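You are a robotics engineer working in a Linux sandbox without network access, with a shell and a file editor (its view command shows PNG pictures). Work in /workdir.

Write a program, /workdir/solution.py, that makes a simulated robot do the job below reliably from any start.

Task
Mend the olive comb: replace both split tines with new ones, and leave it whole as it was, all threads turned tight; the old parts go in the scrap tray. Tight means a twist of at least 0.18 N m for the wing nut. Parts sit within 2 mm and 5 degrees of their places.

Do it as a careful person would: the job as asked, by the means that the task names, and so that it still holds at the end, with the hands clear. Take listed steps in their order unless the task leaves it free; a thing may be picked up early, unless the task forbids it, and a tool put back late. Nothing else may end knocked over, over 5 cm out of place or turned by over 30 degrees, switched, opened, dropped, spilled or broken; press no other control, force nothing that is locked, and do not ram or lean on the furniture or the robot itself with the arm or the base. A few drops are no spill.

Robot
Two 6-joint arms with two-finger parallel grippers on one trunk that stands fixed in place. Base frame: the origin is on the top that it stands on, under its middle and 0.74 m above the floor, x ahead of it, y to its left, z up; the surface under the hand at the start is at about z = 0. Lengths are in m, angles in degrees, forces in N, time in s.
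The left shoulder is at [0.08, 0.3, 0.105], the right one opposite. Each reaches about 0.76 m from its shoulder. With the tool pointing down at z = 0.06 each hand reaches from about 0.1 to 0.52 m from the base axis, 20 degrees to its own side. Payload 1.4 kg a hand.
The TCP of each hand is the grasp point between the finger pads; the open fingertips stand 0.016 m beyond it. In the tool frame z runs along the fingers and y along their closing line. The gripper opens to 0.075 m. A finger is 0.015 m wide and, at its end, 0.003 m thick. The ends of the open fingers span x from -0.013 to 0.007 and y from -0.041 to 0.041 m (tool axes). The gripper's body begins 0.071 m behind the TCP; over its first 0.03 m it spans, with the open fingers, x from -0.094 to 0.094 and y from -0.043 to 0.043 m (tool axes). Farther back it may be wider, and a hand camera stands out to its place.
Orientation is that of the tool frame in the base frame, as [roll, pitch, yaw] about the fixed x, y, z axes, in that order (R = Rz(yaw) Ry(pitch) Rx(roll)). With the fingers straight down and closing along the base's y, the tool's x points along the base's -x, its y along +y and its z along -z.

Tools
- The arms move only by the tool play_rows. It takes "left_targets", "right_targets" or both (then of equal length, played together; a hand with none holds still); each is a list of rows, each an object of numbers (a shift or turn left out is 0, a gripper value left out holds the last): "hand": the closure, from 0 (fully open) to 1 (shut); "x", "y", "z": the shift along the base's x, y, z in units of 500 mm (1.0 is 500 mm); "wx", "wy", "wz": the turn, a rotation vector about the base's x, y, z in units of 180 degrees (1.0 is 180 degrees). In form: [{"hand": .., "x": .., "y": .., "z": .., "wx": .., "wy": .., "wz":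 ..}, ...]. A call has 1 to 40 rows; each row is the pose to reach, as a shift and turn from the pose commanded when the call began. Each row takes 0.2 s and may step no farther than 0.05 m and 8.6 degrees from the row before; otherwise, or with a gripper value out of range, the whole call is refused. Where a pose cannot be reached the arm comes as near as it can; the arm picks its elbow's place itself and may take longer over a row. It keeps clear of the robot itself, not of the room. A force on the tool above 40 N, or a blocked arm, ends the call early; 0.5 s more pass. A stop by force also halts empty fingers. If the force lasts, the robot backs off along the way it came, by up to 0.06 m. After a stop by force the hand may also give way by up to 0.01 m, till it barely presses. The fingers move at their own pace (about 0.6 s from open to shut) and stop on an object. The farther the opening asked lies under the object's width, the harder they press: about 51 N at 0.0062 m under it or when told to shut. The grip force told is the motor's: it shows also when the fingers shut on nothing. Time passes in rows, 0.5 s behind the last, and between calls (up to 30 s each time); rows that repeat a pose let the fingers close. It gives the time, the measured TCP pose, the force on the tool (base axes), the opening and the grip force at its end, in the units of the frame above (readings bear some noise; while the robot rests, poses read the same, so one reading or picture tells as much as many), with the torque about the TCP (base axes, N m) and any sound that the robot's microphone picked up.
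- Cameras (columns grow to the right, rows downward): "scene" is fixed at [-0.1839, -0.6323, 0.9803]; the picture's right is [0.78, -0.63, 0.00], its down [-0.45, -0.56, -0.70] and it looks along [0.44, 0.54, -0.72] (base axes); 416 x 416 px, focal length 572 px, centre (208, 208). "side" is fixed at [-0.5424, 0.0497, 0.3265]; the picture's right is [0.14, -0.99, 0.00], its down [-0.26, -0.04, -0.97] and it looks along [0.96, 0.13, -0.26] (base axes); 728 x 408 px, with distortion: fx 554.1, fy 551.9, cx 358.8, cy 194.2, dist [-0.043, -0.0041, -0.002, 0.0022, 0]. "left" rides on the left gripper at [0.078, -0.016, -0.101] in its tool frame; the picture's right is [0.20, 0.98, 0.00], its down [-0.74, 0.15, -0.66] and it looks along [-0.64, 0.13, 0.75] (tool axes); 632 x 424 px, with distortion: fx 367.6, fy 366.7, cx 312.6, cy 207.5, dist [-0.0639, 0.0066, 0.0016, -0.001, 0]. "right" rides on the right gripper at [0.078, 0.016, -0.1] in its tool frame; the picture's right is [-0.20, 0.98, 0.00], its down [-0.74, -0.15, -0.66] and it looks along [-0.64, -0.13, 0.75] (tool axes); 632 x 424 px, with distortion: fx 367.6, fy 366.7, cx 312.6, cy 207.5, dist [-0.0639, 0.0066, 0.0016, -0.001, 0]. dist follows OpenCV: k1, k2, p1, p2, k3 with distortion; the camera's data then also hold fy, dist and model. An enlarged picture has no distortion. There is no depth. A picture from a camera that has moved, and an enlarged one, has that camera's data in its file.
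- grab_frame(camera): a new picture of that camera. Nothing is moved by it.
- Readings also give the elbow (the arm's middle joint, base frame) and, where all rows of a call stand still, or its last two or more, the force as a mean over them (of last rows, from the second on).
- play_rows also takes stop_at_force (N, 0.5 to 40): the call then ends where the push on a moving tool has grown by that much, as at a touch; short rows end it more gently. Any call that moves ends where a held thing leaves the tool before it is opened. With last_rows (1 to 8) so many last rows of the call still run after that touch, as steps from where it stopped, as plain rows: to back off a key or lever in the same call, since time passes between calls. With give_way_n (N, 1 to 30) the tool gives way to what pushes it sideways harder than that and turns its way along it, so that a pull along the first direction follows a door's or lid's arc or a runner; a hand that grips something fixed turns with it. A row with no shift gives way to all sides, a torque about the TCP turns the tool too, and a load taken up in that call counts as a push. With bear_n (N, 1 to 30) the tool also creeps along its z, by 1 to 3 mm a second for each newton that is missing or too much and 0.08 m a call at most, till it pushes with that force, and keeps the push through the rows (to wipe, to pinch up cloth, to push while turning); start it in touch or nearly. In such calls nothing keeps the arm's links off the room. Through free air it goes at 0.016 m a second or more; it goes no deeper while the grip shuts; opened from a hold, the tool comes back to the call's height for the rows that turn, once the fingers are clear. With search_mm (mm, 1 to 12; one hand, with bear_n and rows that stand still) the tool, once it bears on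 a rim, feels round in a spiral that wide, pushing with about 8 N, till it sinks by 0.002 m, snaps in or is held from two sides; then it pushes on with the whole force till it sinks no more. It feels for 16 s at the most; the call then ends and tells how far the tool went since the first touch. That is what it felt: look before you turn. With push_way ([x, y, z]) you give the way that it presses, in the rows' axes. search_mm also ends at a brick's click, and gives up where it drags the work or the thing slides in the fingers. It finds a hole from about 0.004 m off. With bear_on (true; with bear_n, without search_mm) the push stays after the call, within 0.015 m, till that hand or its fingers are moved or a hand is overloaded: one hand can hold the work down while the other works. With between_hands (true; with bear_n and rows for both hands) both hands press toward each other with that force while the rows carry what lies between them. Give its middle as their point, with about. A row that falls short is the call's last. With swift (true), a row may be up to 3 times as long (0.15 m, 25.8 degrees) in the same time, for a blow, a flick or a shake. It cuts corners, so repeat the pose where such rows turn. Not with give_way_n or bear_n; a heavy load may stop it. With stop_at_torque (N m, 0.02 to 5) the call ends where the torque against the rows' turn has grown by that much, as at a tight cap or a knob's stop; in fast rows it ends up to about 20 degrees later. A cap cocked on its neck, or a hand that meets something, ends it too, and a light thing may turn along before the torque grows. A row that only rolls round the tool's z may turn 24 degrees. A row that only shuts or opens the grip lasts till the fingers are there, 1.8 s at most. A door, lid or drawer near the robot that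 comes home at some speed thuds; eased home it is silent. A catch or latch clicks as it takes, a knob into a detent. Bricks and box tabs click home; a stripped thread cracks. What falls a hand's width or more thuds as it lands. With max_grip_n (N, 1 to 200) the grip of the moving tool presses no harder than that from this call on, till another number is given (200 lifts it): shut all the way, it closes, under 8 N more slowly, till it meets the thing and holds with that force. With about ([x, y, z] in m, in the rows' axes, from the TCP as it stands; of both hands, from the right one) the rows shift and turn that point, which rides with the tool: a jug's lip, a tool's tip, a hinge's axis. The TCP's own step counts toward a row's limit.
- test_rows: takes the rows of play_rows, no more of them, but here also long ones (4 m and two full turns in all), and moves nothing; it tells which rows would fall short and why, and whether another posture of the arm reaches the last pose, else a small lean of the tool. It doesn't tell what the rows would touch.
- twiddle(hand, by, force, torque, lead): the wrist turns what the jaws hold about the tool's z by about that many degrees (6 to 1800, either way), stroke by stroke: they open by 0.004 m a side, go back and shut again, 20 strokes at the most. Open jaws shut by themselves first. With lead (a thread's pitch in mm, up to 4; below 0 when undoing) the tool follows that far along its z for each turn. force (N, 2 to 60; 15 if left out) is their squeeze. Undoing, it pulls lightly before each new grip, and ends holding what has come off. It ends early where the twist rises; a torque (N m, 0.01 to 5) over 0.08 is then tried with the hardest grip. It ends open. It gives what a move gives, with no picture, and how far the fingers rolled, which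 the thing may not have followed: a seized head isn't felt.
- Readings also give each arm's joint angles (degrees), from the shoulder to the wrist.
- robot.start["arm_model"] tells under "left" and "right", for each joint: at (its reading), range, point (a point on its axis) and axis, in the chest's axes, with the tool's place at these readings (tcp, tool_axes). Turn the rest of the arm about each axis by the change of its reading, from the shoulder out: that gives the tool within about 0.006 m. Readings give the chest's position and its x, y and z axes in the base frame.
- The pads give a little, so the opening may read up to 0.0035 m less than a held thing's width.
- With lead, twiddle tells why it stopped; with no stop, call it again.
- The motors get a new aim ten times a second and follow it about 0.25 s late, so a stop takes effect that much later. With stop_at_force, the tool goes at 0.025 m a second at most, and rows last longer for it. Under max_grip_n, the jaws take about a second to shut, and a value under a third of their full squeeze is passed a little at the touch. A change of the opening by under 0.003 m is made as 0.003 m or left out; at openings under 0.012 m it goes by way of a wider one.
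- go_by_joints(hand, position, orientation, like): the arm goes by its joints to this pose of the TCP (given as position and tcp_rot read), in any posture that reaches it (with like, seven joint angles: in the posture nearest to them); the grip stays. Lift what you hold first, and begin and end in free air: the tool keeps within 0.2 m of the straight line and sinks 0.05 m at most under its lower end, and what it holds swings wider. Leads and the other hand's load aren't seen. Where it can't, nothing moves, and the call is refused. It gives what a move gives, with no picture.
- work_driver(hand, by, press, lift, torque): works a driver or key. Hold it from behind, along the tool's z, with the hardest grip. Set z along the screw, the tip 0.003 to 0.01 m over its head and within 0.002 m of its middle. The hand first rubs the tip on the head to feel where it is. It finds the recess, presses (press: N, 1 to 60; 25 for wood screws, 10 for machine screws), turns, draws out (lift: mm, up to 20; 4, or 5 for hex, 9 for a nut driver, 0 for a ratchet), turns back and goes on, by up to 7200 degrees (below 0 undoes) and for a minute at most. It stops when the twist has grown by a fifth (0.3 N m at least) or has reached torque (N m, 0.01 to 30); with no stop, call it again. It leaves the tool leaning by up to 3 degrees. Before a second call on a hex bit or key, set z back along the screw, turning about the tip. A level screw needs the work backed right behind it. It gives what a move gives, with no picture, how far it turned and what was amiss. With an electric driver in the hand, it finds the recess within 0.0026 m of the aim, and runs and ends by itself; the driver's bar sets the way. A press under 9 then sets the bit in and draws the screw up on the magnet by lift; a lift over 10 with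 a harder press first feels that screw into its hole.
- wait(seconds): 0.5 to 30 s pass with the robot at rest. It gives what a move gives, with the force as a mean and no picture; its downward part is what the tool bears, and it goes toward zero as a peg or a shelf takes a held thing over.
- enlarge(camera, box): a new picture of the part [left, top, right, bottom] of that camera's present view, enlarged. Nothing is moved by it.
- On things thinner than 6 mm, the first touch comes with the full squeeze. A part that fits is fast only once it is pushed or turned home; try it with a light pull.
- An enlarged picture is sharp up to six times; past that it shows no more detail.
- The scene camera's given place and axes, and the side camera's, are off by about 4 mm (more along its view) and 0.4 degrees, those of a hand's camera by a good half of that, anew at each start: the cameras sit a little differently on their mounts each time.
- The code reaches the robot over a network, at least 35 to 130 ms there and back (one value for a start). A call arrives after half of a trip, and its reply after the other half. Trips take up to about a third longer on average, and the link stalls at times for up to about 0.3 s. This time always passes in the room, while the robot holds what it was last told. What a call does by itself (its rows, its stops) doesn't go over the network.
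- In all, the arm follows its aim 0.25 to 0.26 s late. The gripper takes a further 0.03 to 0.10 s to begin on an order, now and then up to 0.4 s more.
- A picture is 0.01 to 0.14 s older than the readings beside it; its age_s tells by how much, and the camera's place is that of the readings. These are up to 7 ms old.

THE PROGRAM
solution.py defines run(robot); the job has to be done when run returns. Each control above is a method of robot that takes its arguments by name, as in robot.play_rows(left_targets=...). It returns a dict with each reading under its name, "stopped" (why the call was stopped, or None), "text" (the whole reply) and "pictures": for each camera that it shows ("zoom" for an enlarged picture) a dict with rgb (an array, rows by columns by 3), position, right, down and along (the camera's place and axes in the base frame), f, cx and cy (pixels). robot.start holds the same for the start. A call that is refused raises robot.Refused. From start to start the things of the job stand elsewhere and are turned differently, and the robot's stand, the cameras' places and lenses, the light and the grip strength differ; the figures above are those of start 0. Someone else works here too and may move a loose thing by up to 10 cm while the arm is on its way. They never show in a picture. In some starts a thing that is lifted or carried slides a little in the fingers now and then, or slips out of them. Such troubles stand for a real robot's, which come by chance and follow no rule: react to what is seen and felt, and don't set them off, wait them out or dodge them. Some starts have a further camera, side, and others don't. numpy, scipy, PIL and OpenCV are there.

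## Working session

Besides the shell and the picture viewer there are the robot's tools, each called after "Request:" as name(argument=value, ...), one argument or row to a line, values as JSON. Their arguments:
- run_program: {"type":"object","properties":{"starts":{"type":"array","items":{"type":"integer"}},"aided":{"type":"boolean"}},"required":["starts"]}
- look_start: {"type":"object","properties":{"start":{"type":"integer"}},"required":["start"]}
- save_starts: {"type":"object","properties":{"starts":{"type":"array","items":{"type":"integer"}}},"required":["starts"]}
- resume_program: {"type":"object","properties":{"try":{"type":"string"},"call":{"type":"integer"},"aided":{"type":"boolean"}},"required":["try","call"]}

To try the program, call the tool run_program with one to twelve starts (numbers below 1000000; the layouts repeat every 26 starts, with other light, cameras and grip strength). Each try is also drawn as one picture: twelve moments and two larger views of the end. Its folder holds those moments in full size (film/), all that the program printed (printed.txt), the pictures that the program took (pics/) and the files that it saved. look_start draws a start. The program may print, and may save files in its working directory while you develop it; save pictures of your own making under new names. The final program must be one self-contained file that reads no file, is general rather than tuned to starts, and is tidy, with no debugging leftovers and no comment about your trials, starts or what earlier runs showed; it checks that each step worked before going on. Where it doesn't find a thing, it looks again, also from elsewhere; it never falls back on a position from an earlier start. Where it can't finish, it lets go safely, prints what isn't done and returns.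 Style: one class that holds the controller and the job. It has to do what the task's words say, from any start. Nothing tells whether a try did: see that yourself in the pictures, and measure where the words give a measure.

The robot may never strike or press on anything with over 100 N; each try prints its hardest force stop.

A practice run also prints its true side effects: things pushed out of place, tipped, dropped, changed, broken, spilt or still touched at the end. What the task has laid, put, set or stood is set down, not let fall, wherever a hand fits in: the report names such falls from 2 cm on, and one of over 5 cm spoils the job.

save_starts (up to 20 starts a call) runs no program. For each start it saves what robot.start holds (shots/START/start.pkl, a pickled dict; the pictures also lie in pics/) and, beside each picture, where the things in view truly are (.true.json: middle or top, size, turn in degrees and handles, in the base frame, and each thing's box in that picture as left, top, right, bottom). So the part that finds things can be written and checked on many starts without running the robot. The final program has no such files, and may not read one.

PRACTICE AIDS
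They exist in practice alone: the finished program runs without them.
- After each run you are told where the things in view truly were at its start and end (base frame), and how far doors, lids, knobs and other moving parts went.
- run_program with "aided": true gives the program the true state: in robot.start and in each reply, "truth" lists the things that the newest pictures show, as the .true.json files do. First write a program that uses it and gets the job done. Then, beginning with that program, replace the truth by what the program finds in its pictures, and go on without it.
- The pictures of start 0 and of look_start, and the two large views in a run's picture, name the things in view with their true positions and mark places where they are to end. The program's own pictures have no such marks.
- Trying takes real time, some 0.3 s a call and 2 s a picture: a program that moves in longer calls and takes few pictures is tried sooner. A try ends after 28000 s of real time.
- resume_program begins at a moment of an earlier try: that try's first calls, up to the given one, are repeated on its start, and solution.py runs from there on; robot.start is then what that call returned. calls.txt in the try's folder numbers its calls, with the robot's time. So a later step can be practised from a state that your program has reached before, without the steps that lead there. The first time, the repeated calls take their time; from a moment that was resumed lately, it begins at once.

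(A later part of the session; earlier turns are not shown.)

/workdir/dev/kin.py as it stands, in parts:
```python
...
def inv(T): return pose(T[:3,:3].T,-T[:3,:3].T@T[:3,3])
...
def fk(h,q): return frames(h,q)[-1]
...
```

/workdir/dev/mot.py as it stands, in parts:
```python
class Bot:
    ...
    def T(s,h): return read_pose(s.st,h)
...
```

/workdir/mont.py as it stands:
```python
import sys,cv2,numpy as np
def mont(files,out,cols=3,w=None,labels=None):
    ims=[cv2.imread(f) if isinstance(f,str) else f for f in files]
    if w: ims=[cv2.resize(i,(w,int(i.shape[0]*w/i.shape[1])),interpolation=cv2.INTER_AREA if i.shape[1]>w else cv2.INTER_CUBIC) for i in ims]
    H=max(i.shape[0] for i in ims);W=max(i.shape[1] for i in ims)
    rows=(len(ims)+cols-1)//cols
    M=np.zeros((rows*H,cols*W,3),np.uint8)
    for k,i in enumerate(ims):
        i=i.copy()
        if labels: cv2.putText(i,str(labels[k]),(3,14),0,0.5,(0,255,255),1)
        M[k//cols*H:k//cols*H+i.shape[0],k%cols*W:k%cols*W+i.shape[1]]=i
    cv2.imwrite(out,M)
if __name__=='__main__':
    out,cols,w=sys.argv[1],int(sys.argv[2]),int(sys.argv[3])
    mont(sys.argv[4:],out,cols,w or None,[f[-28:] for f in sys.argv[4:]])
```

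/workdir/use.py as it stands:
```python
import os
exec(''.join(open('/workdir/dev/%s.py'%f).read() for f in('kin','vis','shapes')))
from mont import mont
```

View /workdir/v/a.png

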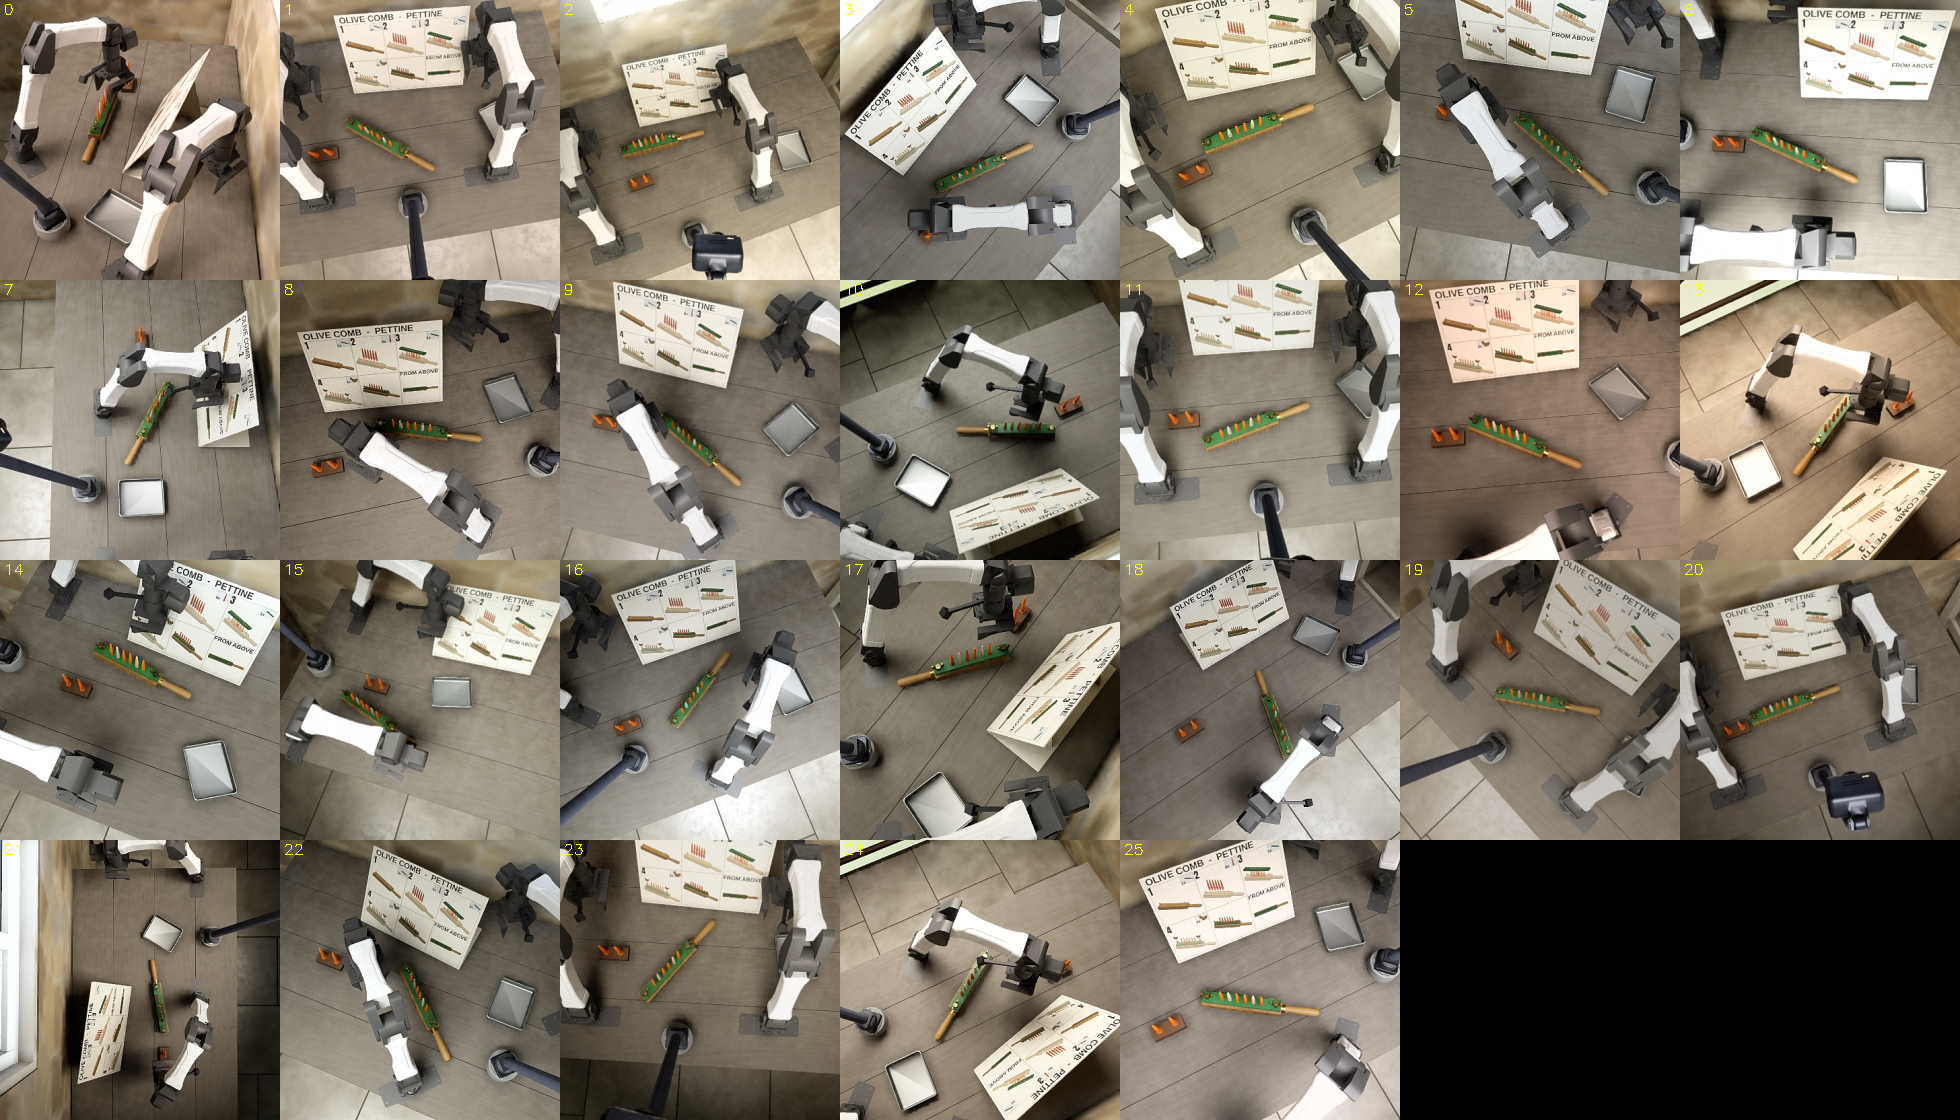

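```bash
mkdir -p /workdir/src && cd /workdir && cat > src/a_geom.py <<'EOF'
"""Mend the olive comb: nuts off, keeper bar off, swap the split tines, bar on, nuts tight.

Lengths are in millimetres and angles in degrees; poses are 4 x 4 matrices, and most helpers
take whole arrays of them. Things are found by matching solid models to the pictures, and every
motion is planned against those models.
"""
from types import SimpleNamespace as Record

import cv2
import numpy as np
from numpy.linalg import inv, norm
from scipy.optimize import least_squares
from scipy.spatial import Delaunay
from scipy.spatial.transform import Rotation

# ---------------------------------------------------------------------------------- geometry

RAD = np.pi / 180
EYE = np.eye(4)


def move(x=0.0, y=0.0, z=0.0):
    shift = np.stack(np.broadcast_arrays(x, y, z), -1)
    pose = np.tile(EYE, shift.shape[:-1] + (1, 1))
    pose[..., :3, 3] = shift
    return pose


def spin(axis, angle):
    i, j = {"x": (1, 2), "y": (2, 0), "z": (0, 1)}[axis]
    pose = np.tile(EYE, np.shape(angle) + (1, 1))
    pose[..., i, i] = pose[..., j, j] = np.cos(np.radians(angle))
    pose[..., j, i] = np.sin(np.radians(angle))
    pose[..., i, j] = -pose[..., j, i]
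    return pose


def planar(x, y, yaw):
    return move(x, y) @ spin("z", yaw)


def from_vector(vector):
    """The pose with this shift and rotation vector."""
    vector = np.asarray(vector, float)
    pose = move(*vector[..., :3].T)
    pose[..., :3, :3] = Rotation.from_rotvec(vector[..., 3:] * RAD).as_matrix()
    return pose


def to_vector(pose):
    turn = Rotation.from_matrix(pose[..., :3, :3]).as_rotvec() / RAD
    return np.concatenate([pose[..., :3, 3], turn], -1)


def difference(start, end):
    """Shift and rotation vector, in base axes, from one pose to another."""
    vector = to_vector(end @ inv(start))
    vector[..., :3] = end[..., :3, 3] - start[..., :3, 3]
    return vector


def line(start, end, step=20.0, turn=7.0):
    """Poses along the straight way to end, at most so far apart."""
    way = difference(start, end)
    count = int(np.ceil(max(norm(way[:3]) / step, norm(way[3:]) / turn, 1)))
    parts = from_vector(np.arange(1, count + 1)[:, None] / count * way)
    parts[:, :3, :3] = parts[:, :3, :3] @ start[:3, :3]
    parts[:, :3, 3] += start[:3, 3]
    return parts


def apply(pose, points):
    """Points (rows) taken through one pose or through each of many."""
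    points = np.asarray(points, float)
    shift = pose[..., :3, 3] if points.ndim == 1 else pose[..., None, :3, 3]
    return points @ np.swapaxes(pose[..., :3, :3], -1, -2) + shift


def wrap(angle, period=360):
    return (angle + period / 2) % period - period / 2


def yaw_of(pose):
    return np.arctan2(pose[..., 1, 0], pose[..., 0, 0]) / RAD


def lean_of(pose):
    return np.arccos(np.clip(pose[..., 2, 2], -1, 1)) / RAD


def flatten(pose):
    return planar(pose[0, 3], pose[1, 3], yaw_of(pose))


def grid(*axes):
    """Every combination of the values given, as one flat array for each."""
    return [values.ravel().astype(float) for values in np.meshgrid(*axes, indexing="ij")]


def spread(shift, turn, frame=EYE):
    """Covariance of a small motion with these deviations along and about a frame's axes."""
    axes = frame[:3, :3]
    lever = np.cross(np.eye(3), frame[:3, 3]) @ axes * RAD
    carry = np.block([[axes, lever], [np.zeros((3, 3)), axes]])
    deviation = np.r_[np.broadcast_to(shift, 3), np.broadcast_to(turn, 3)]
    return carry @ np.diag(deviation ** 2.0) @ carry.T


# -------------------------------------------------------------------------------------- arms

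SIDES = {"left": 1, "right": -1}
LOWEST = np.array([-146, -86, 8, -86.5, -84, -116])
HIGHEST = np.array([146, 115, 172, 86.5, 84, 116])
UPPER_ARM, FOREARM, FOREARM_BEND = 264, np.hypot(245, 60), np.arctan2(60, 245)
WRIST_TO_TOOL = move(166.3, 0, -44) @ spin("y", 90)
DOWNWARD = spin("x", 180)
WIDEST = 75
LAG = 0.3  # a joint comes to rest so far short of its command


def link_frames(hand, joints):
    """Frames of the six links and of the tool."""
    q = np.moveaxis(np.asarray(joints, float), -1, 0)
    steps = [move(20) @ spin("y", q[1]), move(z=UPPER_ARM) @ spin("y", q[2] - 90),
             move(245, 0, 60) @ spin("y", q[3]), move(74) @ spin("z", q[4]), spin("x", q[5]),
             WRIST_TO_TOOL]
    frames = [move(60, 300 * SIDES[hand], 105) @ spin("z", q[0])]
    for step in steps:
        frames.append(frames[-1] @ step)
    return frames


def tool_pose(hand, joints):
    return link_frames(hand, joints)[-1]


def joints_for(hand, poses):
    """Joint angles for tool poses; the elbow is straight where a pose is too far."""
    wrist = poses @ inv(WRIST_TO_TOOL)
    x, y, z = np.moveaxis(wrist[..., :3, 3] - [60, 300 * SIDES[hand], 105], -1, 0)
    swing = np.arctan2(y, x) / RAD
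    axes = spin("z", -swing) @ wrist
    pitch = np.arctan2(-axes[..., 2, 0], axes[..., 0, 0])
    out, up = np.hypot(x, y) - 20 - 74 * np.cos(pitch), z + 74 * np.sin(pitch)
    cosine = (out ** 2 + up ** 2 - UPPER_ARM ** 2 - FOREARM ** 2) / (2 * UPPER_ARM * FOREARM)
    bend = np.arccos(np.clip(cosine, -1, 1))
    shoulder = np.arctan2(out, up) - np.arctan2(FOREARM * np.sin(bend),
                                                UPPER_ARM + FOREARM * np.cos(bend))
    elbow = bend + FOREARM_BEND
    return np.stack([swing, shoulder / RAD, elbow / RAD,
                     wrap((pitch - shoulder - elbow) / RAD + 90),
                     np.arcsin(np.clip(axes[..., 1, 0], -1, 1)) / RAD,
                     np.arctan2(-axes[..., 1, 2], axes[..., 1, 1]) / RAD], -1)


def joint_room(joints):
    """Degrees left to the nearest joint limit or to a stretched elbow."""
    room = np.minimum(joints - LOWEST, HIGHEST - joints).min(-1)
    return np.minimum(room, joints[..., 2] - 28)


def joint_distance(a, b):
    """Rough length of the hand's way between two postures."""
    return norm((a - b) * [6, 6, 5, 3.5, 3, 1.5], axis=-1)


def joint_line(a, b, step):
    count = int(joint_distance(a, b) / step) + 1
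    return a + np.arange(1, count + 1)[:, None] / count * (b - a)


def beads(start, end, radius, count):
    return np.c_[np.linspace(start, end, count), np.full(count, radius)]


# Spheres (x, y, z, radius) that cover each link, in its own frame.
LINK_SPHERES = [
    beads((0, 0, -70), (20, 0, 0), 48, 3),
    beads((0, 0, 45), (0, 0, 220), 37, 6),
    np.vstack([[(0, 0, 0, 50), (20, 0, 55, 50)], beads((70, 0, 60), (205, 0, 60), 36, 5)]),
    np.array([(0, 0, 0, 45), (45, 0, 35, 38)]),
    np.array([(0, 0, 60, 45), (0, 0, 0, 38)]),
    beads((26, 0, 0), (60, 0, 0), 37, 2),
]
# Sections of a finger in the tool frame: z, back x, front x, inner and outer distance from the pad.
FINGER_SECTIONS = np.array([
    (-45.7, -53.2, 6.9, 2.8, 21.6), (-13.3, -30.3, 7.0, 0.9, 8.0), (-3.3, -21.1, 6.6, 0.25, 6.2),
    (13.7, -5.6, 6.6, 0.0, 3.2), (15.3, -3.4, 6.7, 0.0, 2.6)])


def hand_spheres(hand, opening):
    """Points on the fingers and spheres on their slides, the palm and the camera."""
    finger = []
    for z in np.linspace(-45.7, 15.3, 15):
        back, front, inner, outer = (np.interp(z, FINGER_SECTIONS[:, 0], FINGER_SECTIONS[:, k])
                                     for k in range(1, 5))
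        finger += [(x, outer, z, 0) for x in np.linspace(back, front, int(front - back) // 8 + 2)]
        finger += [(x, y, z, 0) for x in (back, front) for y in (inner, (inner + outer) / 2)]
    finger += [(x, y, -58 if x < -62 else -53, 6) for x in range(-88, 3, 10) for y in (8, 20)]
    finger = np.array(finger) + [0, opening / 2, 0, 0]
    palm = np.stack(grid(np.linspace(-82, -4, 6), np.linspace(-33, 33, 5), [-79], [12]), -1)
    side = -SIDES[hand]
    camera = np.vstack([beads((0, 8 * side, -122), (66, 16 * side, -122), 9, 6),
                        [(88, 18 * side, -112, 21)]])
    return np.vstack([finger, finger * [1, -1, 1, 1], palm, camera])


EOF
cat > src/b_shapes.py <<'EOF'
# ------------------------------------------------------------------------------------ shapes

TABLE, WOOD, GREEN, ORANGE, WHITE, BRASS, STEEL, HOLE, BROWN, FINGER, HIDDEN = range(11)
# Each material's log(red / green) and log(blue / green), less those of the table.
TINTS = np.array([(0, 0), (0.17, -0.36), (-0.75, -0.35), (0.62, -1.2), (-0.05, -0.02),
                  (0.15, -0.85), (-0.1, 0.12), (0, 0), (0.32, -0.2), (-0.03, 0.08), (0, 0)])

TINE_PLACES = (-60, -36, -12, 12, 36, 60)  # along the comb, from the middle of its head
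STUD_PLACES = (-105, 105)
SPARE_PLACES = (-25, 25)
TINE_SEAT, BAR_SEAT, NUT_SEAT, STUD_TOP = 12, 30, 42, 51  # heights over the table
SPARE_SEAT, TRAY_FLOOR = 8, 4
PEG, TINE_LENGTH, PITCH = 14, 92, 1.25


def loft(lower, upper, material):
    """The convex solid between two like polygons, as face planes and edges."""
    lower, upper = np.asarray(lower, float), np.asarray(upper, float)
    n = len(lower)
    i, j = np.arange(n), (np.arange(n) + 1) % n
    corners = np.vstack([lower, upper])
    middle = corners.mean(0)
    caps = [np.cross(end[n // 3] - end[0], end[-(n // 3)] - end[0]) for end in (lower, upper)]
    normals = np.vstack([np.cross(upper[j] - lower, upper - lower[j]), *caps])
    on_face = np.vstack([(lower + upper + lower[j] + upper[j]) / 4, lower[0], upper[0]])
    normals *= (np.sign(((on_face - middle) * normals).sum(1)) / norm(normals, axis=1))[:, None]
    return Record(normals=normals, levels=(normals * on_face).sum(1), material=material,
                  starts=np.vstack([corners, lower]), ends=np.vstack([lower[j], upper[j], upper]),
                  faces=(np.r_[i, i, i], np.r_[i * 0 + n, i * 0 + n + 1, (i - 1) % n]),
                  middle=middle, radius=norm(corners - middle, axis=1).max())


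def rectangle(x0, x1, y0, y1, z):
    return np.array([(x0, y0, z), (x1, y0, z), (x1, y1, z), (x0, y1, z)], float)


def cuboid(half_x, half_y, z0, z1, material):
    return loft(*(rectangle(-half_x, half_x, -half_y, half_y, z) for z in (z0, z1)), material)


def lathe(profile, material, pose=EYE):
    """Solids of revolution about a pose's z, from pairs of radius and height."""
    angles = np.arange(32) * np.pi / 16
    rings = [apply(pose, np.c_[1.003 * r * np.cos(angles), 1.003 * r * np.sin(angles),
                               np.full(32, z)]) for r, z in profile]
    return [loft(rings[k], rings[k + 1], material) for k in range(len(rings) - 1)
            if profile[k + 1][1] > profile[k][1]]


def holes(radius, top, places):
    return [lathe([(radius, top - 1), (radius, top + 0.02)], HOLE, move(x))[0] for x in places]


def finger_solids(opening):
    solids = []
    for side in (-1, 1):
        cuts = [rectangle(back, front, side * (opening / 2 + inner), side * (opening / 2 + outer), z)
                for z, back, front, inner, outer in FINGER_SECTIONS]
        solids += [loft(a, b, FINGER) for a, b in zip(cuts, cuts[1:])]
    return solids


def hand_cover(opening):
    """Solids a little larger than what a hand's camera sees of its own gripper."""
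    solids = [loft(*(rectangle(-100, 14, -65, 65, z) for z in (-100, -60)), HIDDEN)]
    for side in (-1, 1):
        inner, pad = side * (opening / 2 - 1), side * opening / 2
        solids.append(loft(rectangle(-8, 8, inner, pad + 4.5 * side, 17),
                           rectangle(-85, 9, inner, pad + 26 * side, -62), HIDDEN))
    return solids


def make_shapes():
    """For each kind of thing: solids to see it by, and rounded boxes to keep clear of.

    A rounded box is a row of its middle, its half sizes and the radius that swells it.
    """
    along = move(z=13.3) @ spin("y", 90)
    body = [cuboid(122, 24, 0, 26, WOOD), *holes(4.3, 26, TINE_PLACES),
            *lathe([(12.3, 122), (12.3, 135)], BRASS, along),
            *lathe([(10.5, 135), (10.5, 147), (12, 175), (12, 230), (8, 238)], WOOD, along)]
    for x in STUD_PLACES:
        body += lathe([(4, 26), (4, 50), (3.3, STUD_TOP)], STEEL, move(x))
    bar = [cuboid(119.9, 16.9, 0.1, 11.7, GREEN), *holes(6.8, 11.7, TINE_PLACES),
           *holes(4.6, 11.7, STUD_PLACES)]
    tine = [(3, 0), (4, 2), (4, PEG), (8.5, PEG), (8.5, 18), (6, 18), (6, 46.6), (2.83, 89.4),
            (1.55, 91.9)]
    tine_boxes = [(0, 0, 27, 0, 0, 21, 6), (0, 0, 16, 6.5, 6.5, 0, 2), (0, 0, 56, 0, 0, 10, 5.2),
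                  (0, 0, 73, 0, 0, 8, 4), (0, 0, 85, 0, 0, 4, 3)]
    wing = np.array([(6, 0), (19.5, 13.2), (19.7, 17), (19, 21.2), (12.7, 21.9), (6, 9.9)])
    nut = lathe([(8.7, 0), (7.5, 12.1)], BRASS) + holes(4.25, 12.1, [0])
    nut += [loft(*(np.c_[side * wing[:, 0], np.full(6, y), wing[:, 1]] for y in (-2.4, 2.4)), BRASS)
            for side in (-1, 1)]
    rim = [(0, side * 78, 14, 64, 1, 13, 1) for side in (-1, 1)]
    rim += [(side * 63, 0, 14, 1, 79, 13, 1) for side in (-1, 1)]
    board = loft(rectangle(-210, 210, -96, -93, 1), rectangle(-210, 210, 38, 41, 264), WHITE)
    steps = [(0, -88 + 0.51 * z, z, 200, 0, 0, 14) for z in range(10, 265, 14)]
    table = {
        "body": (body, [(0, 0, 13, 122, 24, 13, 0), (174, 0, 13, 52, 0, 0, 12.5)]
                 + [(x, 0, 36, 0, 0, 11, 4) for x in STUD_PLACES]),
        "bar": (bar, [(0, 0, 6, 120, 17, 6, 0)]),
        "tine": (lathe(tine, ORANGE), tine_boxes),
        "split": (lathe(tine, WHITE), tine_boxes),
        "nut": (nut, [(0, 0, 6, 3, 3, 0.5, 5.5), (0, 0, 15, 17.5, 0, 4.5, 2.4)]),
        "block": ([cuboid(50, 20, 0, 22, BROWN), *holes(4.3, 22, SPARE_PLACES)],
                  [(0, 0, 11, 50, 20, 11, 0)]),
        "tray": ([cuboid(64.5, 79.5, 27, 28, STEEL)], rim + [(0, 0, 2, 64, 79, 2, 0)]),
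        "leaflet": ([board], steps + [(0, 20, 60, 210, 77, 60, 0), (0, 60, 130, 210, 37, 130, 0)]),
    }
    return {kind: Record(solids=solids, boxes=np.array(boxes, float))
            for kind, (solids, boxes) in table.items()}


SHAPES = make_shapes()
POLE_BOXES = np.array([(0, 0, 30, 0, 0, 15, 62), (0, 0, 450, 0, 0, 400, 36)], float)


def box_spheres(boxes):
    """Spheres that fill rounded boxes."""
    spheres = []
    for box in boxes:
        axes = [np.linspace(mid - half, mid + half, int(np.ceil(half / 5)) + 1)
                for mid, half in zip(box[:3], box[3:6])]
        spheres.append(np.stack(grid(*axes, [box[6]]), -1))
    return np.vstack(spheres)


def box_clearance(points, radii, boxes, far=40):
    """For each set of spheres, its least distance from any of the boxes, up to far."""
    extent = boxes[:, 3:6] + boxes[:, 6:]
    low, high = (boxes[:, :3] - extent).min(0), (boxes[:, :3] + extent).max(0)
    near = np.nonzero(np.maximum(low - points, points - high).max(-1) - radii < far)
    beyond = np.abs(points[near][:, None] - boxes[:, :3]) - boxes[:, 3:6]
    gaps = norm(np.maximum(beyond, 0), axis=2) + np.minimum(beyond.max(2), 0) - boxes[:, 6]
    least = np.full(len(points), float(far))
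    np.minimum.at(least, near[0], gaps.min(1) - radii[near[1]])
    return least


EOF
cat > src/c_vision.py <<'EOF'
# ------------------------------------------------------------------------------------ vision
# A "part" is a list of solids with its pose; a model is a list of parts in the model's frame.


def make_view(picture, pose, white=None):
    """An undistorted picture with its colour features; pose is that of its camera."""
    rgb, focal = picture["rgb"], picture["f"]
    centre = np.array([picture["cx"], picture["cy"]]) - 0.5
    if "dist" in picture:
        lens, plain = (np.array([(focal, 0, centre[0]), (0, fy, centre[1]), (0, 0, 1)])
                       for fy in (picture["fy"], focal))
        rgb = cv2.undistort(rgb, lens, np.array(picture["dist"], float), None, plain)
    image = rgb.astype(np.float32)
    smooth = cv2.GaussianBlur(image, (0, 0), 0.7)
    logs = np.log(smooth + 12)
    features = np.dstack([logs[..., 0] - logs[..., 1], logs[..., 2] - logs[..., 1],
                          np.log(smooth.mean(2) + 25)])
    sample = features[::4, ::4].reshape(-1, 3)
    sample = sample[(sample[:, 2] > 4.3) & (np.abs(sample[:, :2] - [0.1, -0.1]).max(1) < 0.3)]
    if white is None or len(sample) > features[::4, ::4, 0].size / 3:
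        white = np.median(sample[:, :2], 0) if len(sample) else np.zeros(2, np.float32)
    features[..., :2] -= white
    return Record(image=image, features=features, white=white, focal=focal, centre=centre,
                  pose=pose, size=np.array(rgb.shape[1::-1]), maps={})


def project(view, points):
    """Pixels of points given in the camera's frame."""
    return points[..., :2] / np.maximum(points[..., 2:], 1) * view.focal + view.centre


def rays_of(view, pixels):
    rays = np.concatenate([(pixels - view.centre) / view.focal, np.ones((len(pixels), 1))], 1)
    return rays / norm(rays, axis=1, keepdims=True)


def sample_at(image, pixels):
    pixels = pixels.astype(np.float32)
    return cv2.remap(image, pixels[..., 0], pixels[..., 1], cv2.INTER_LINEAR,
                     borderMode=cv2.BORDER_REPLICATE)


def cast(parts, rays):
    """Range, material and normal of what each ray from the camera meets first."""
    reach, normal = np.full(len(rays), np.inf), np.zeros((len(rays), 3))
    material = np.zeros(len(rays), int)
    for solids, pose in parts:
        eye, local = inv(pose)[:3, 3], rays @ pose[:3, :3]
        for solid in solids:
            to_middle = solid.middle - eye
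            near = np.flatnonzero((local @ to_middle) ** 2
                                  > to_middle @ to_middle - solid.radius ** 2)
            if len(near):
                slope = local[near] @ solid.normals.T + 1e-12
                crossing = (solid.levels - solid.normals @ eye) / slope
                entries = np.where(slope < 0, crossing, -np.inf)
                entry, leave = entries.max(1), np.where(slope > 0, crossing, np.inf).min(1)
                hit = (entry > 0) & (entry < leave) & (entry < reach[near])
                reach[near[hit]], material[near[hit]] = entry[hit], solid.material
                normal[near[hit]] = solid.normals[entries[hit].argmax(1)] @ pose[:3, :3].T
    return reach, material, normal


def outline(view, model, pose, others=(), gap=5, side=2.0, margin=4):
    """Points on the model's visible edges, with the materials on either side of each."""
    points, tangents, owners = [], [], []
    for solids, place in model:
        eye = inv(pose @ place)[:3, 3]
        for solid in solids:
            facing, (f, g) = solid.normals @ eye > solid.levels, solid.faces
            sharp = (solid.normals[f] * solid.normals[g]).sum(1) < 0.75
            shown = (facing[f] != facing[g]) | (facing[f] & sharp)
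            starts, spans = solid.starts[shown], (solid.ends - solid.starts)[shown]
            scale = view.focal / max(norm(solid.middle - eye), 50)
            ends = np.r_[0, np.cumsum(norm(spans, axis=1))]
            marks = np.arange(gap / 2, ends[-1] * scale, gap) / scale
            edge = np.searchsorted(ends, marks) - 1
            units = spans[edge] / norm(spans[edge], axis=1, keepdims=True)
            points.append(apply(place, starts[edge] + (marks - ends[edge])[:, None] * units))
            tangents.append(units @ place[:3, :3].T)
            owners.append(np.full(len(edge), solid.material))
    points, tangents, owners = np.vstack(points), np.vstack(tangents), np.concatenate(owners)
    seen = apply(pose, points)
    pixels = project(view, seen)
    run = project(view, seen + 0.1 * tangents @ pose[:3, :3].T) - pixels
    length = norm(run, axis=1)
    keep = ((seen[:, 2] > 20) & (pixels > margin).all(1) & (pixels < view.size - margin).all(1)
            & (length * seen[:, 2] > 0.03 * view.focal))
    points, seen, pixels, owners = points[keep], seen[keep], pixels[keep], owners[keep]
    normals = run[keep, ::-1] * [1, -1] / length[keep, None]
    parts = [(solids, pose @ place) for solids, place in model] + list(others)
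    probes = np.vstack([pixels - side * normals, pixels + side * normals, pixels])
    reach, material, facing = (np.split(v, 3) for v in cast(parts, rays_of(view, probes)))
    before, after = material[:2]
    keep = ((reach[2] > norm(seen, axis=1) - 1) & (before != HIDDEN) & (after != HIDDEN)
            & ((before != after) | ((facing[0] * facing[1]).sum(1) < 0.6))
            & ((before == owners) | (after == owners)))
    if (owners == FINGER).all():
        keep &= before != after
    return Record(points=points[keep], pixels=pixels[keep], normals=normals[keep],
                  before=before[keep], after=after[keep])


def edge_slopes(view, pose, edges):
    """How far each edge point moves across its edge for a small motion of the model."""
    seen = apply(pose, edges.points)
    inward = -(edges.normals * seen[:, :2]).sum(1) / seen[:, 2]
    slopes = np.c_[edges.normals, inward] * view.focal / seen[:, 2:] @ pose[:3, :3]
    return np.c_[slopes, np.cross(edges.points, slopes) * RAD]


def edge_candidates(view, edges, reach):
    """Offsets and merits of the four best steps in the picture across each edge point."""
    step = max(0.5, reach / 16)
    offsets, width = np.arange(-reach, reach + 1e-6, step), max(1.0, step * 1.2)
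    across = edges.normals[:, None]

    def strip(image, where):
        pixels = edges.pixels[:, None] + where[..., None] * across
        return sum(sample_at(image, pixels + k * across[..., ::-1] * [1, -1])
                   for k in (-1.2, 0, 1.2)) / 3

    change, wide = (strip(view.features, offsets + w) - strip(view.features, offsets - w)
                    for w in (width, width + 1.2))
    wanted = TINTS[edges.after] - TINTS[edges.before]
    size = norm(wanted, axis=1)
    tinted = ((size > 0.2) & (edges.before != HOLE) & (edges.after != HOLE))[:, None]
    agreement = (wide[..., :2] * wanted[:, None]).sum(2) / np.maximum(size, 0.2)[:, None] ** 2
    brighter = np.isin(edges.before, (HOLE, FINGER)) * 1.0 - np.isin(edges.after, (HOLE, FINGER))
    gate = np.where(tinted, np.clip(3 * agreement, 0.03, 1),
                    np.where(brighter[:, None] * change[..., 2] < 0, 0.05, 0.5))
    strength = norm(change * [0.7, 0.7, 1], axis=2)
    peak = np.zeros_like(strength, bool)
    peak[:, 1:-1] = (strength[:, 1:-1] > strength[:, :-2]) & (strength[:, 1:-1] >= strength[:, 2:])
    merit = peak * gate * strength ** 2 / (strength ** 2 + 0.0064) * np.minimum(0.6 + strength, 1)
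    best = np.argsort(-merit, 1)[:, :4]
    # An edge lies where the plain picture is half-way between its two sides.
    around = np.linspace(-2, 2, 9) * width
    profile = strip(view.image, (offsets[best][..., None] + around).reshape(len(best), -1))
    rise = np.diff(profile.reshape(len(best), 4, 9, 3), axis=2)
    weight = np.maximum((rise * rise[:, :, 2:6].sum(2, keepdims=True)).sum(3), 0) ** 2 + 1e-9
    centred = (weight * (around[1:] + around[:-1]) / 2).sum(2) / weight.sum(2)
    return offsets[best] + centred, np.take_along_axis(merit, best, 1)


def fit(sights, prior, cov, start=None, reaches=(14, 7, 3)):
    """Pull a model onto the edges in pictures; sights are (view, model, others).

    Poses are in the camera's frame. Gives the pose, its covariance and the share of edges met.
    """
    pose, stiffness = prior if start is None else start, inv(cov)
    for reach in reaches:
        found = []
        for view, model, others in sights:
            edges = outline(view, model, pose, others, side=np.clip(reach / 4, 1.5, 3))
            if len(edges.points) >= 12:
                found.append((*edge_candidates(view, edges, reach), edge_slopes(view, pose, edges)))
                view.edges = edges  # DEV
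        if not found:
            return Record(pose=pose, cov=cov, quality=0.0, count=0)
        offsets, merits, slopes = (np.vstack(column) for column in zip(*found))
        motion, moved = np.zeros(6), to_vector(inv(prior) @ pose)
        for blur in (*np.geomspace(reach * 0.6, max(0.6, reach * 0.12), 10), 0.9):
            misses = offsets - (slopes @ motion)[:, None]
            pulls = merits * np.exp(-0.5 * (misses / blur) ** 2)
            miss = (pulls * misses).sum(1) / (pulls.sum(1) + 1e-9)
            trust = pulls.sum(1) / (pulls.sum(1) + 0.15)
            weighted = slopes.T * trust / (3 * blur) ** 2
            normal = weighted @ slopes + stiffness
            motion += np.linalg.solve(normal, weighted @ miss - stiffness @ (motion + moved))
        pose = pose @ from_vector(motion)
    if len(sights) == 1:  # DEV
        view.marks = getattr(view, "marks", []) + [(edges.pixels + edges.normals * (slopes @ motion)[:, None], trust)]  # DEV
    return Record(pose=pose, cov=inv(normal), quality=trust.mean(), count=len(trust))


def colour_maps(view, blur):
    """For each material, how much every pixel looks like it."""
    if blur not in view.maps:
        tint, light = view.features[..., :2], view.features[..., 2]
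        size = norm(tint, axis=2) + 1e-6
        maps = np.zeros((len(TINTS),) + light.shape, np.float32)
        for material, width, least, most in ((WOOD, 0.3, 0.4, 2.3), (GREEN, 0.65, 0.15, 9),
                                             (ORANGE, 0.22, 0.4, 9), (BRASS, 0.4, 0.3, 9),
                                             (BROWN, 0.35, 0.4, 2.3)):
            full = norm(TINTS[material])
            angle = np.arccos(np.clip(tint @ TINTS[material] / full / size, -1, 1))
            maps[material] = (np.exp(-0.5 * (angle / width) ** 2)
                              * np.clip((size / full - least) / 0.25, 0, 1)
                              * np.clip((most - size / full) / 0.6, 0, 1))
        maps[WHITE] = (np.clip((light - np.percentile(light, 35) - 0.2) / 0.2, 0, 1)
                       * np.clip((0.3 - size) / 0.15, 0, 1))
        view.maps[blur] = np.array([cv2.GaussianBlur(m, (0, 0), blur) for m in maps])
    return view.maps[blur]


def search(sight, prior, cov, rng):
    """A coarse pose near the prior, by trying many against the picture's colours."""
    view, model, others = sight
    motion, scatter, stiffness = np.zeros(6), cov, inv(cov)
    for blur, count in ((6, 3000), (4, 900), (2, 900), (2, 500)):
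        pose = prior @ from_vector(motion)
        edges = outline(view, model, pose, others, gap=9, margin=-60 if blur == 6 else 0)
        keep = np.flatnonzero(edges.before != edges.after)
        if len(keep) < 8:
            break
        keep = keep[::len(keep) // 150 + 1]
        maps = colour_maps(view, blur)
        tries = np.vstack([motion, rng.multivariate_normal(motion, scatter, count)])
        pixels = project(view, apply(prior @ from_vector(tries), edges.points[keep]))
        score = -0.01 * len(keep) ** 0.5 * (tries @ stiffness * tries).sum(1)
        for sign in (-1, 1):
            at = np.rint(pixels + sign * 5 * edges.normals[keep]).astype(int)
            inside = ((at >= 0) & (at < view.size)).all(2)
            x, y = np.moveaxis(np.clip(at, 0, view.size - 1), -1, 0)
            contrast = maps[edges.after[keep], y, x] - maps[edges.before[keep], y, x]
            score += sign * (inside * contrast).sum(1)
        best = tries[np.argsort(-score)[:12]]
        motion, scatter = best[0], np.cov(best.T) * 0.25 + scatter * 0.06
    return prior @ from_vector(motion)


EOF
cat > nu.py <<'EOF'
import pickle,json,time,sys
exec(''.join(open('/workdir/src/%s.py'%f).read() for f in('a_geom','b_shapes','c_vision')))
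from mont import mont
np.set_printoptions(precision=2,suppress=True,linewidth=200)
def camera_pose(p):
    u,_,v=np.linalg.svd(np.array([p['right'],p['down'],p['along']]).T); T=move(*np.array(p['position'])*1000); T[:3,:3]=u@v; return T
def paint(view,scale=1):
    im=cv2.resize(np.clip(view.image[...,::-1],0,255).astype(np.uint8),None,fx=scale,fy=scale)
    for P,w in getattr(view,'marks',[]):
        for p,t in zip(((P+.5)*scale-.5)*16,w): cv2.circle(im,(int(p[0]),int(p[1])),14,(255,255,0) if t>.4 else (255,0,255),-1,cv2.LINE_AA,4)
    return im
def wire(im,view,solids,T,col=(0,0,255),scale=1):
    for s in solids:
        for a,b in zip(s.starts,s.ends): cv2.line(im,*[tuple((project(view,apply(inv(view.pose)@T,p))*scale).astype(int).tolist()) for p in(a,b)],col,1,cv2.LINE_AA)
def truth(s):
    t=json.load(open(f'/workdir/shots/{s}/pics/000_scene.true.json'))['things']; o={}
    P=lambda x:planar(x['centre'][0]*1000,x['centre'][1]*1000,x['yaw'])
    for x in t:
        if 'centre' in x:
            k={'keeper bar':'body','scrap tray':'tray','leaflet':'leaflet'}.get(x['name'])
            if k: o[k]=P(x)
    o['block']=flatten(np.mean([P(x) for x in t if x['name']=='tine' and abs(x['centre'][2]-.054)<.002],0)); return o
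EOF
cat > t2.py <<'EOF'
from nu import *
import use
q=np.array([20,10,100,60,10,40.]); T=use.fk('left',q*RAD); print(np.abs(tool_pose('left',q)[:3,:3]-T[:3,:3]).max(),tool_pose('left',q)[:3,3]-T[:3,3]*1000,joints_for('left',tool_pose('left',q)))
L=[l for l in pickle.load(open('runs/020_start24/log.pkl','rb')) if l['tag'] in('leaf','pole','block','tray')][:6]; tr=truth(24); ims=[]
for l in L:
    v=make_view(l['pic'],camera_pose(l['pic'])); k={'leaf':'leaflet'}.get(l['tag'],l['tag'])
    if k=='pole':
        im=paint(v); wire(im,v,[loft(*[np.c_[r*np.cos(np.arange(8)*np.pi/4),r*np.sin(np.arange(8)*np.pi/4),np.full(8,z)] for z in zs],0) for r,zs in((62,(0,60)),(36,(60,500)))],EYE)
    else:
        model=[(SHAPES[k].solids,EYE)]+([(SHAPES['tine'].solids,move(x,0,8)) for x in(-25,25)] if k=='block' else [])
        r=fit([(v,model,())],inv(v.pose)@tr[k],spread(6,[.5,.5,2]),reaches=(30,14,7,3)); print(k,r.quality,to_vector(inv(tr[k])@v.pose@r.pose)); im=paint(v)
    ims.append(im)
mont(ims,'v/a.png',3,520)
EOF
python3 t2.py
```

```text
1.1102230246251565e-16 [0. 0. 0.] [ 20.  10. 100.  60.  10.  40.]
leaflet 0.4354452158061551 [ 2.7508 -1.1012  2.3595 -0.3682 -0.3497  0.1778]
leaflet 0.5628191103044152 [ 1.2181  1.1409 -4.2858 -1.233   0.0322 -0.3147]
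block 0.6184461685933554 [ 3.7582 -4.8539  3.159  -0.5592 -0.268  -0.3466]
tray 0.733129762603531 [  1.7313   0.6607 -10.8898   0.0233   0.2255  -0.52  ]
```

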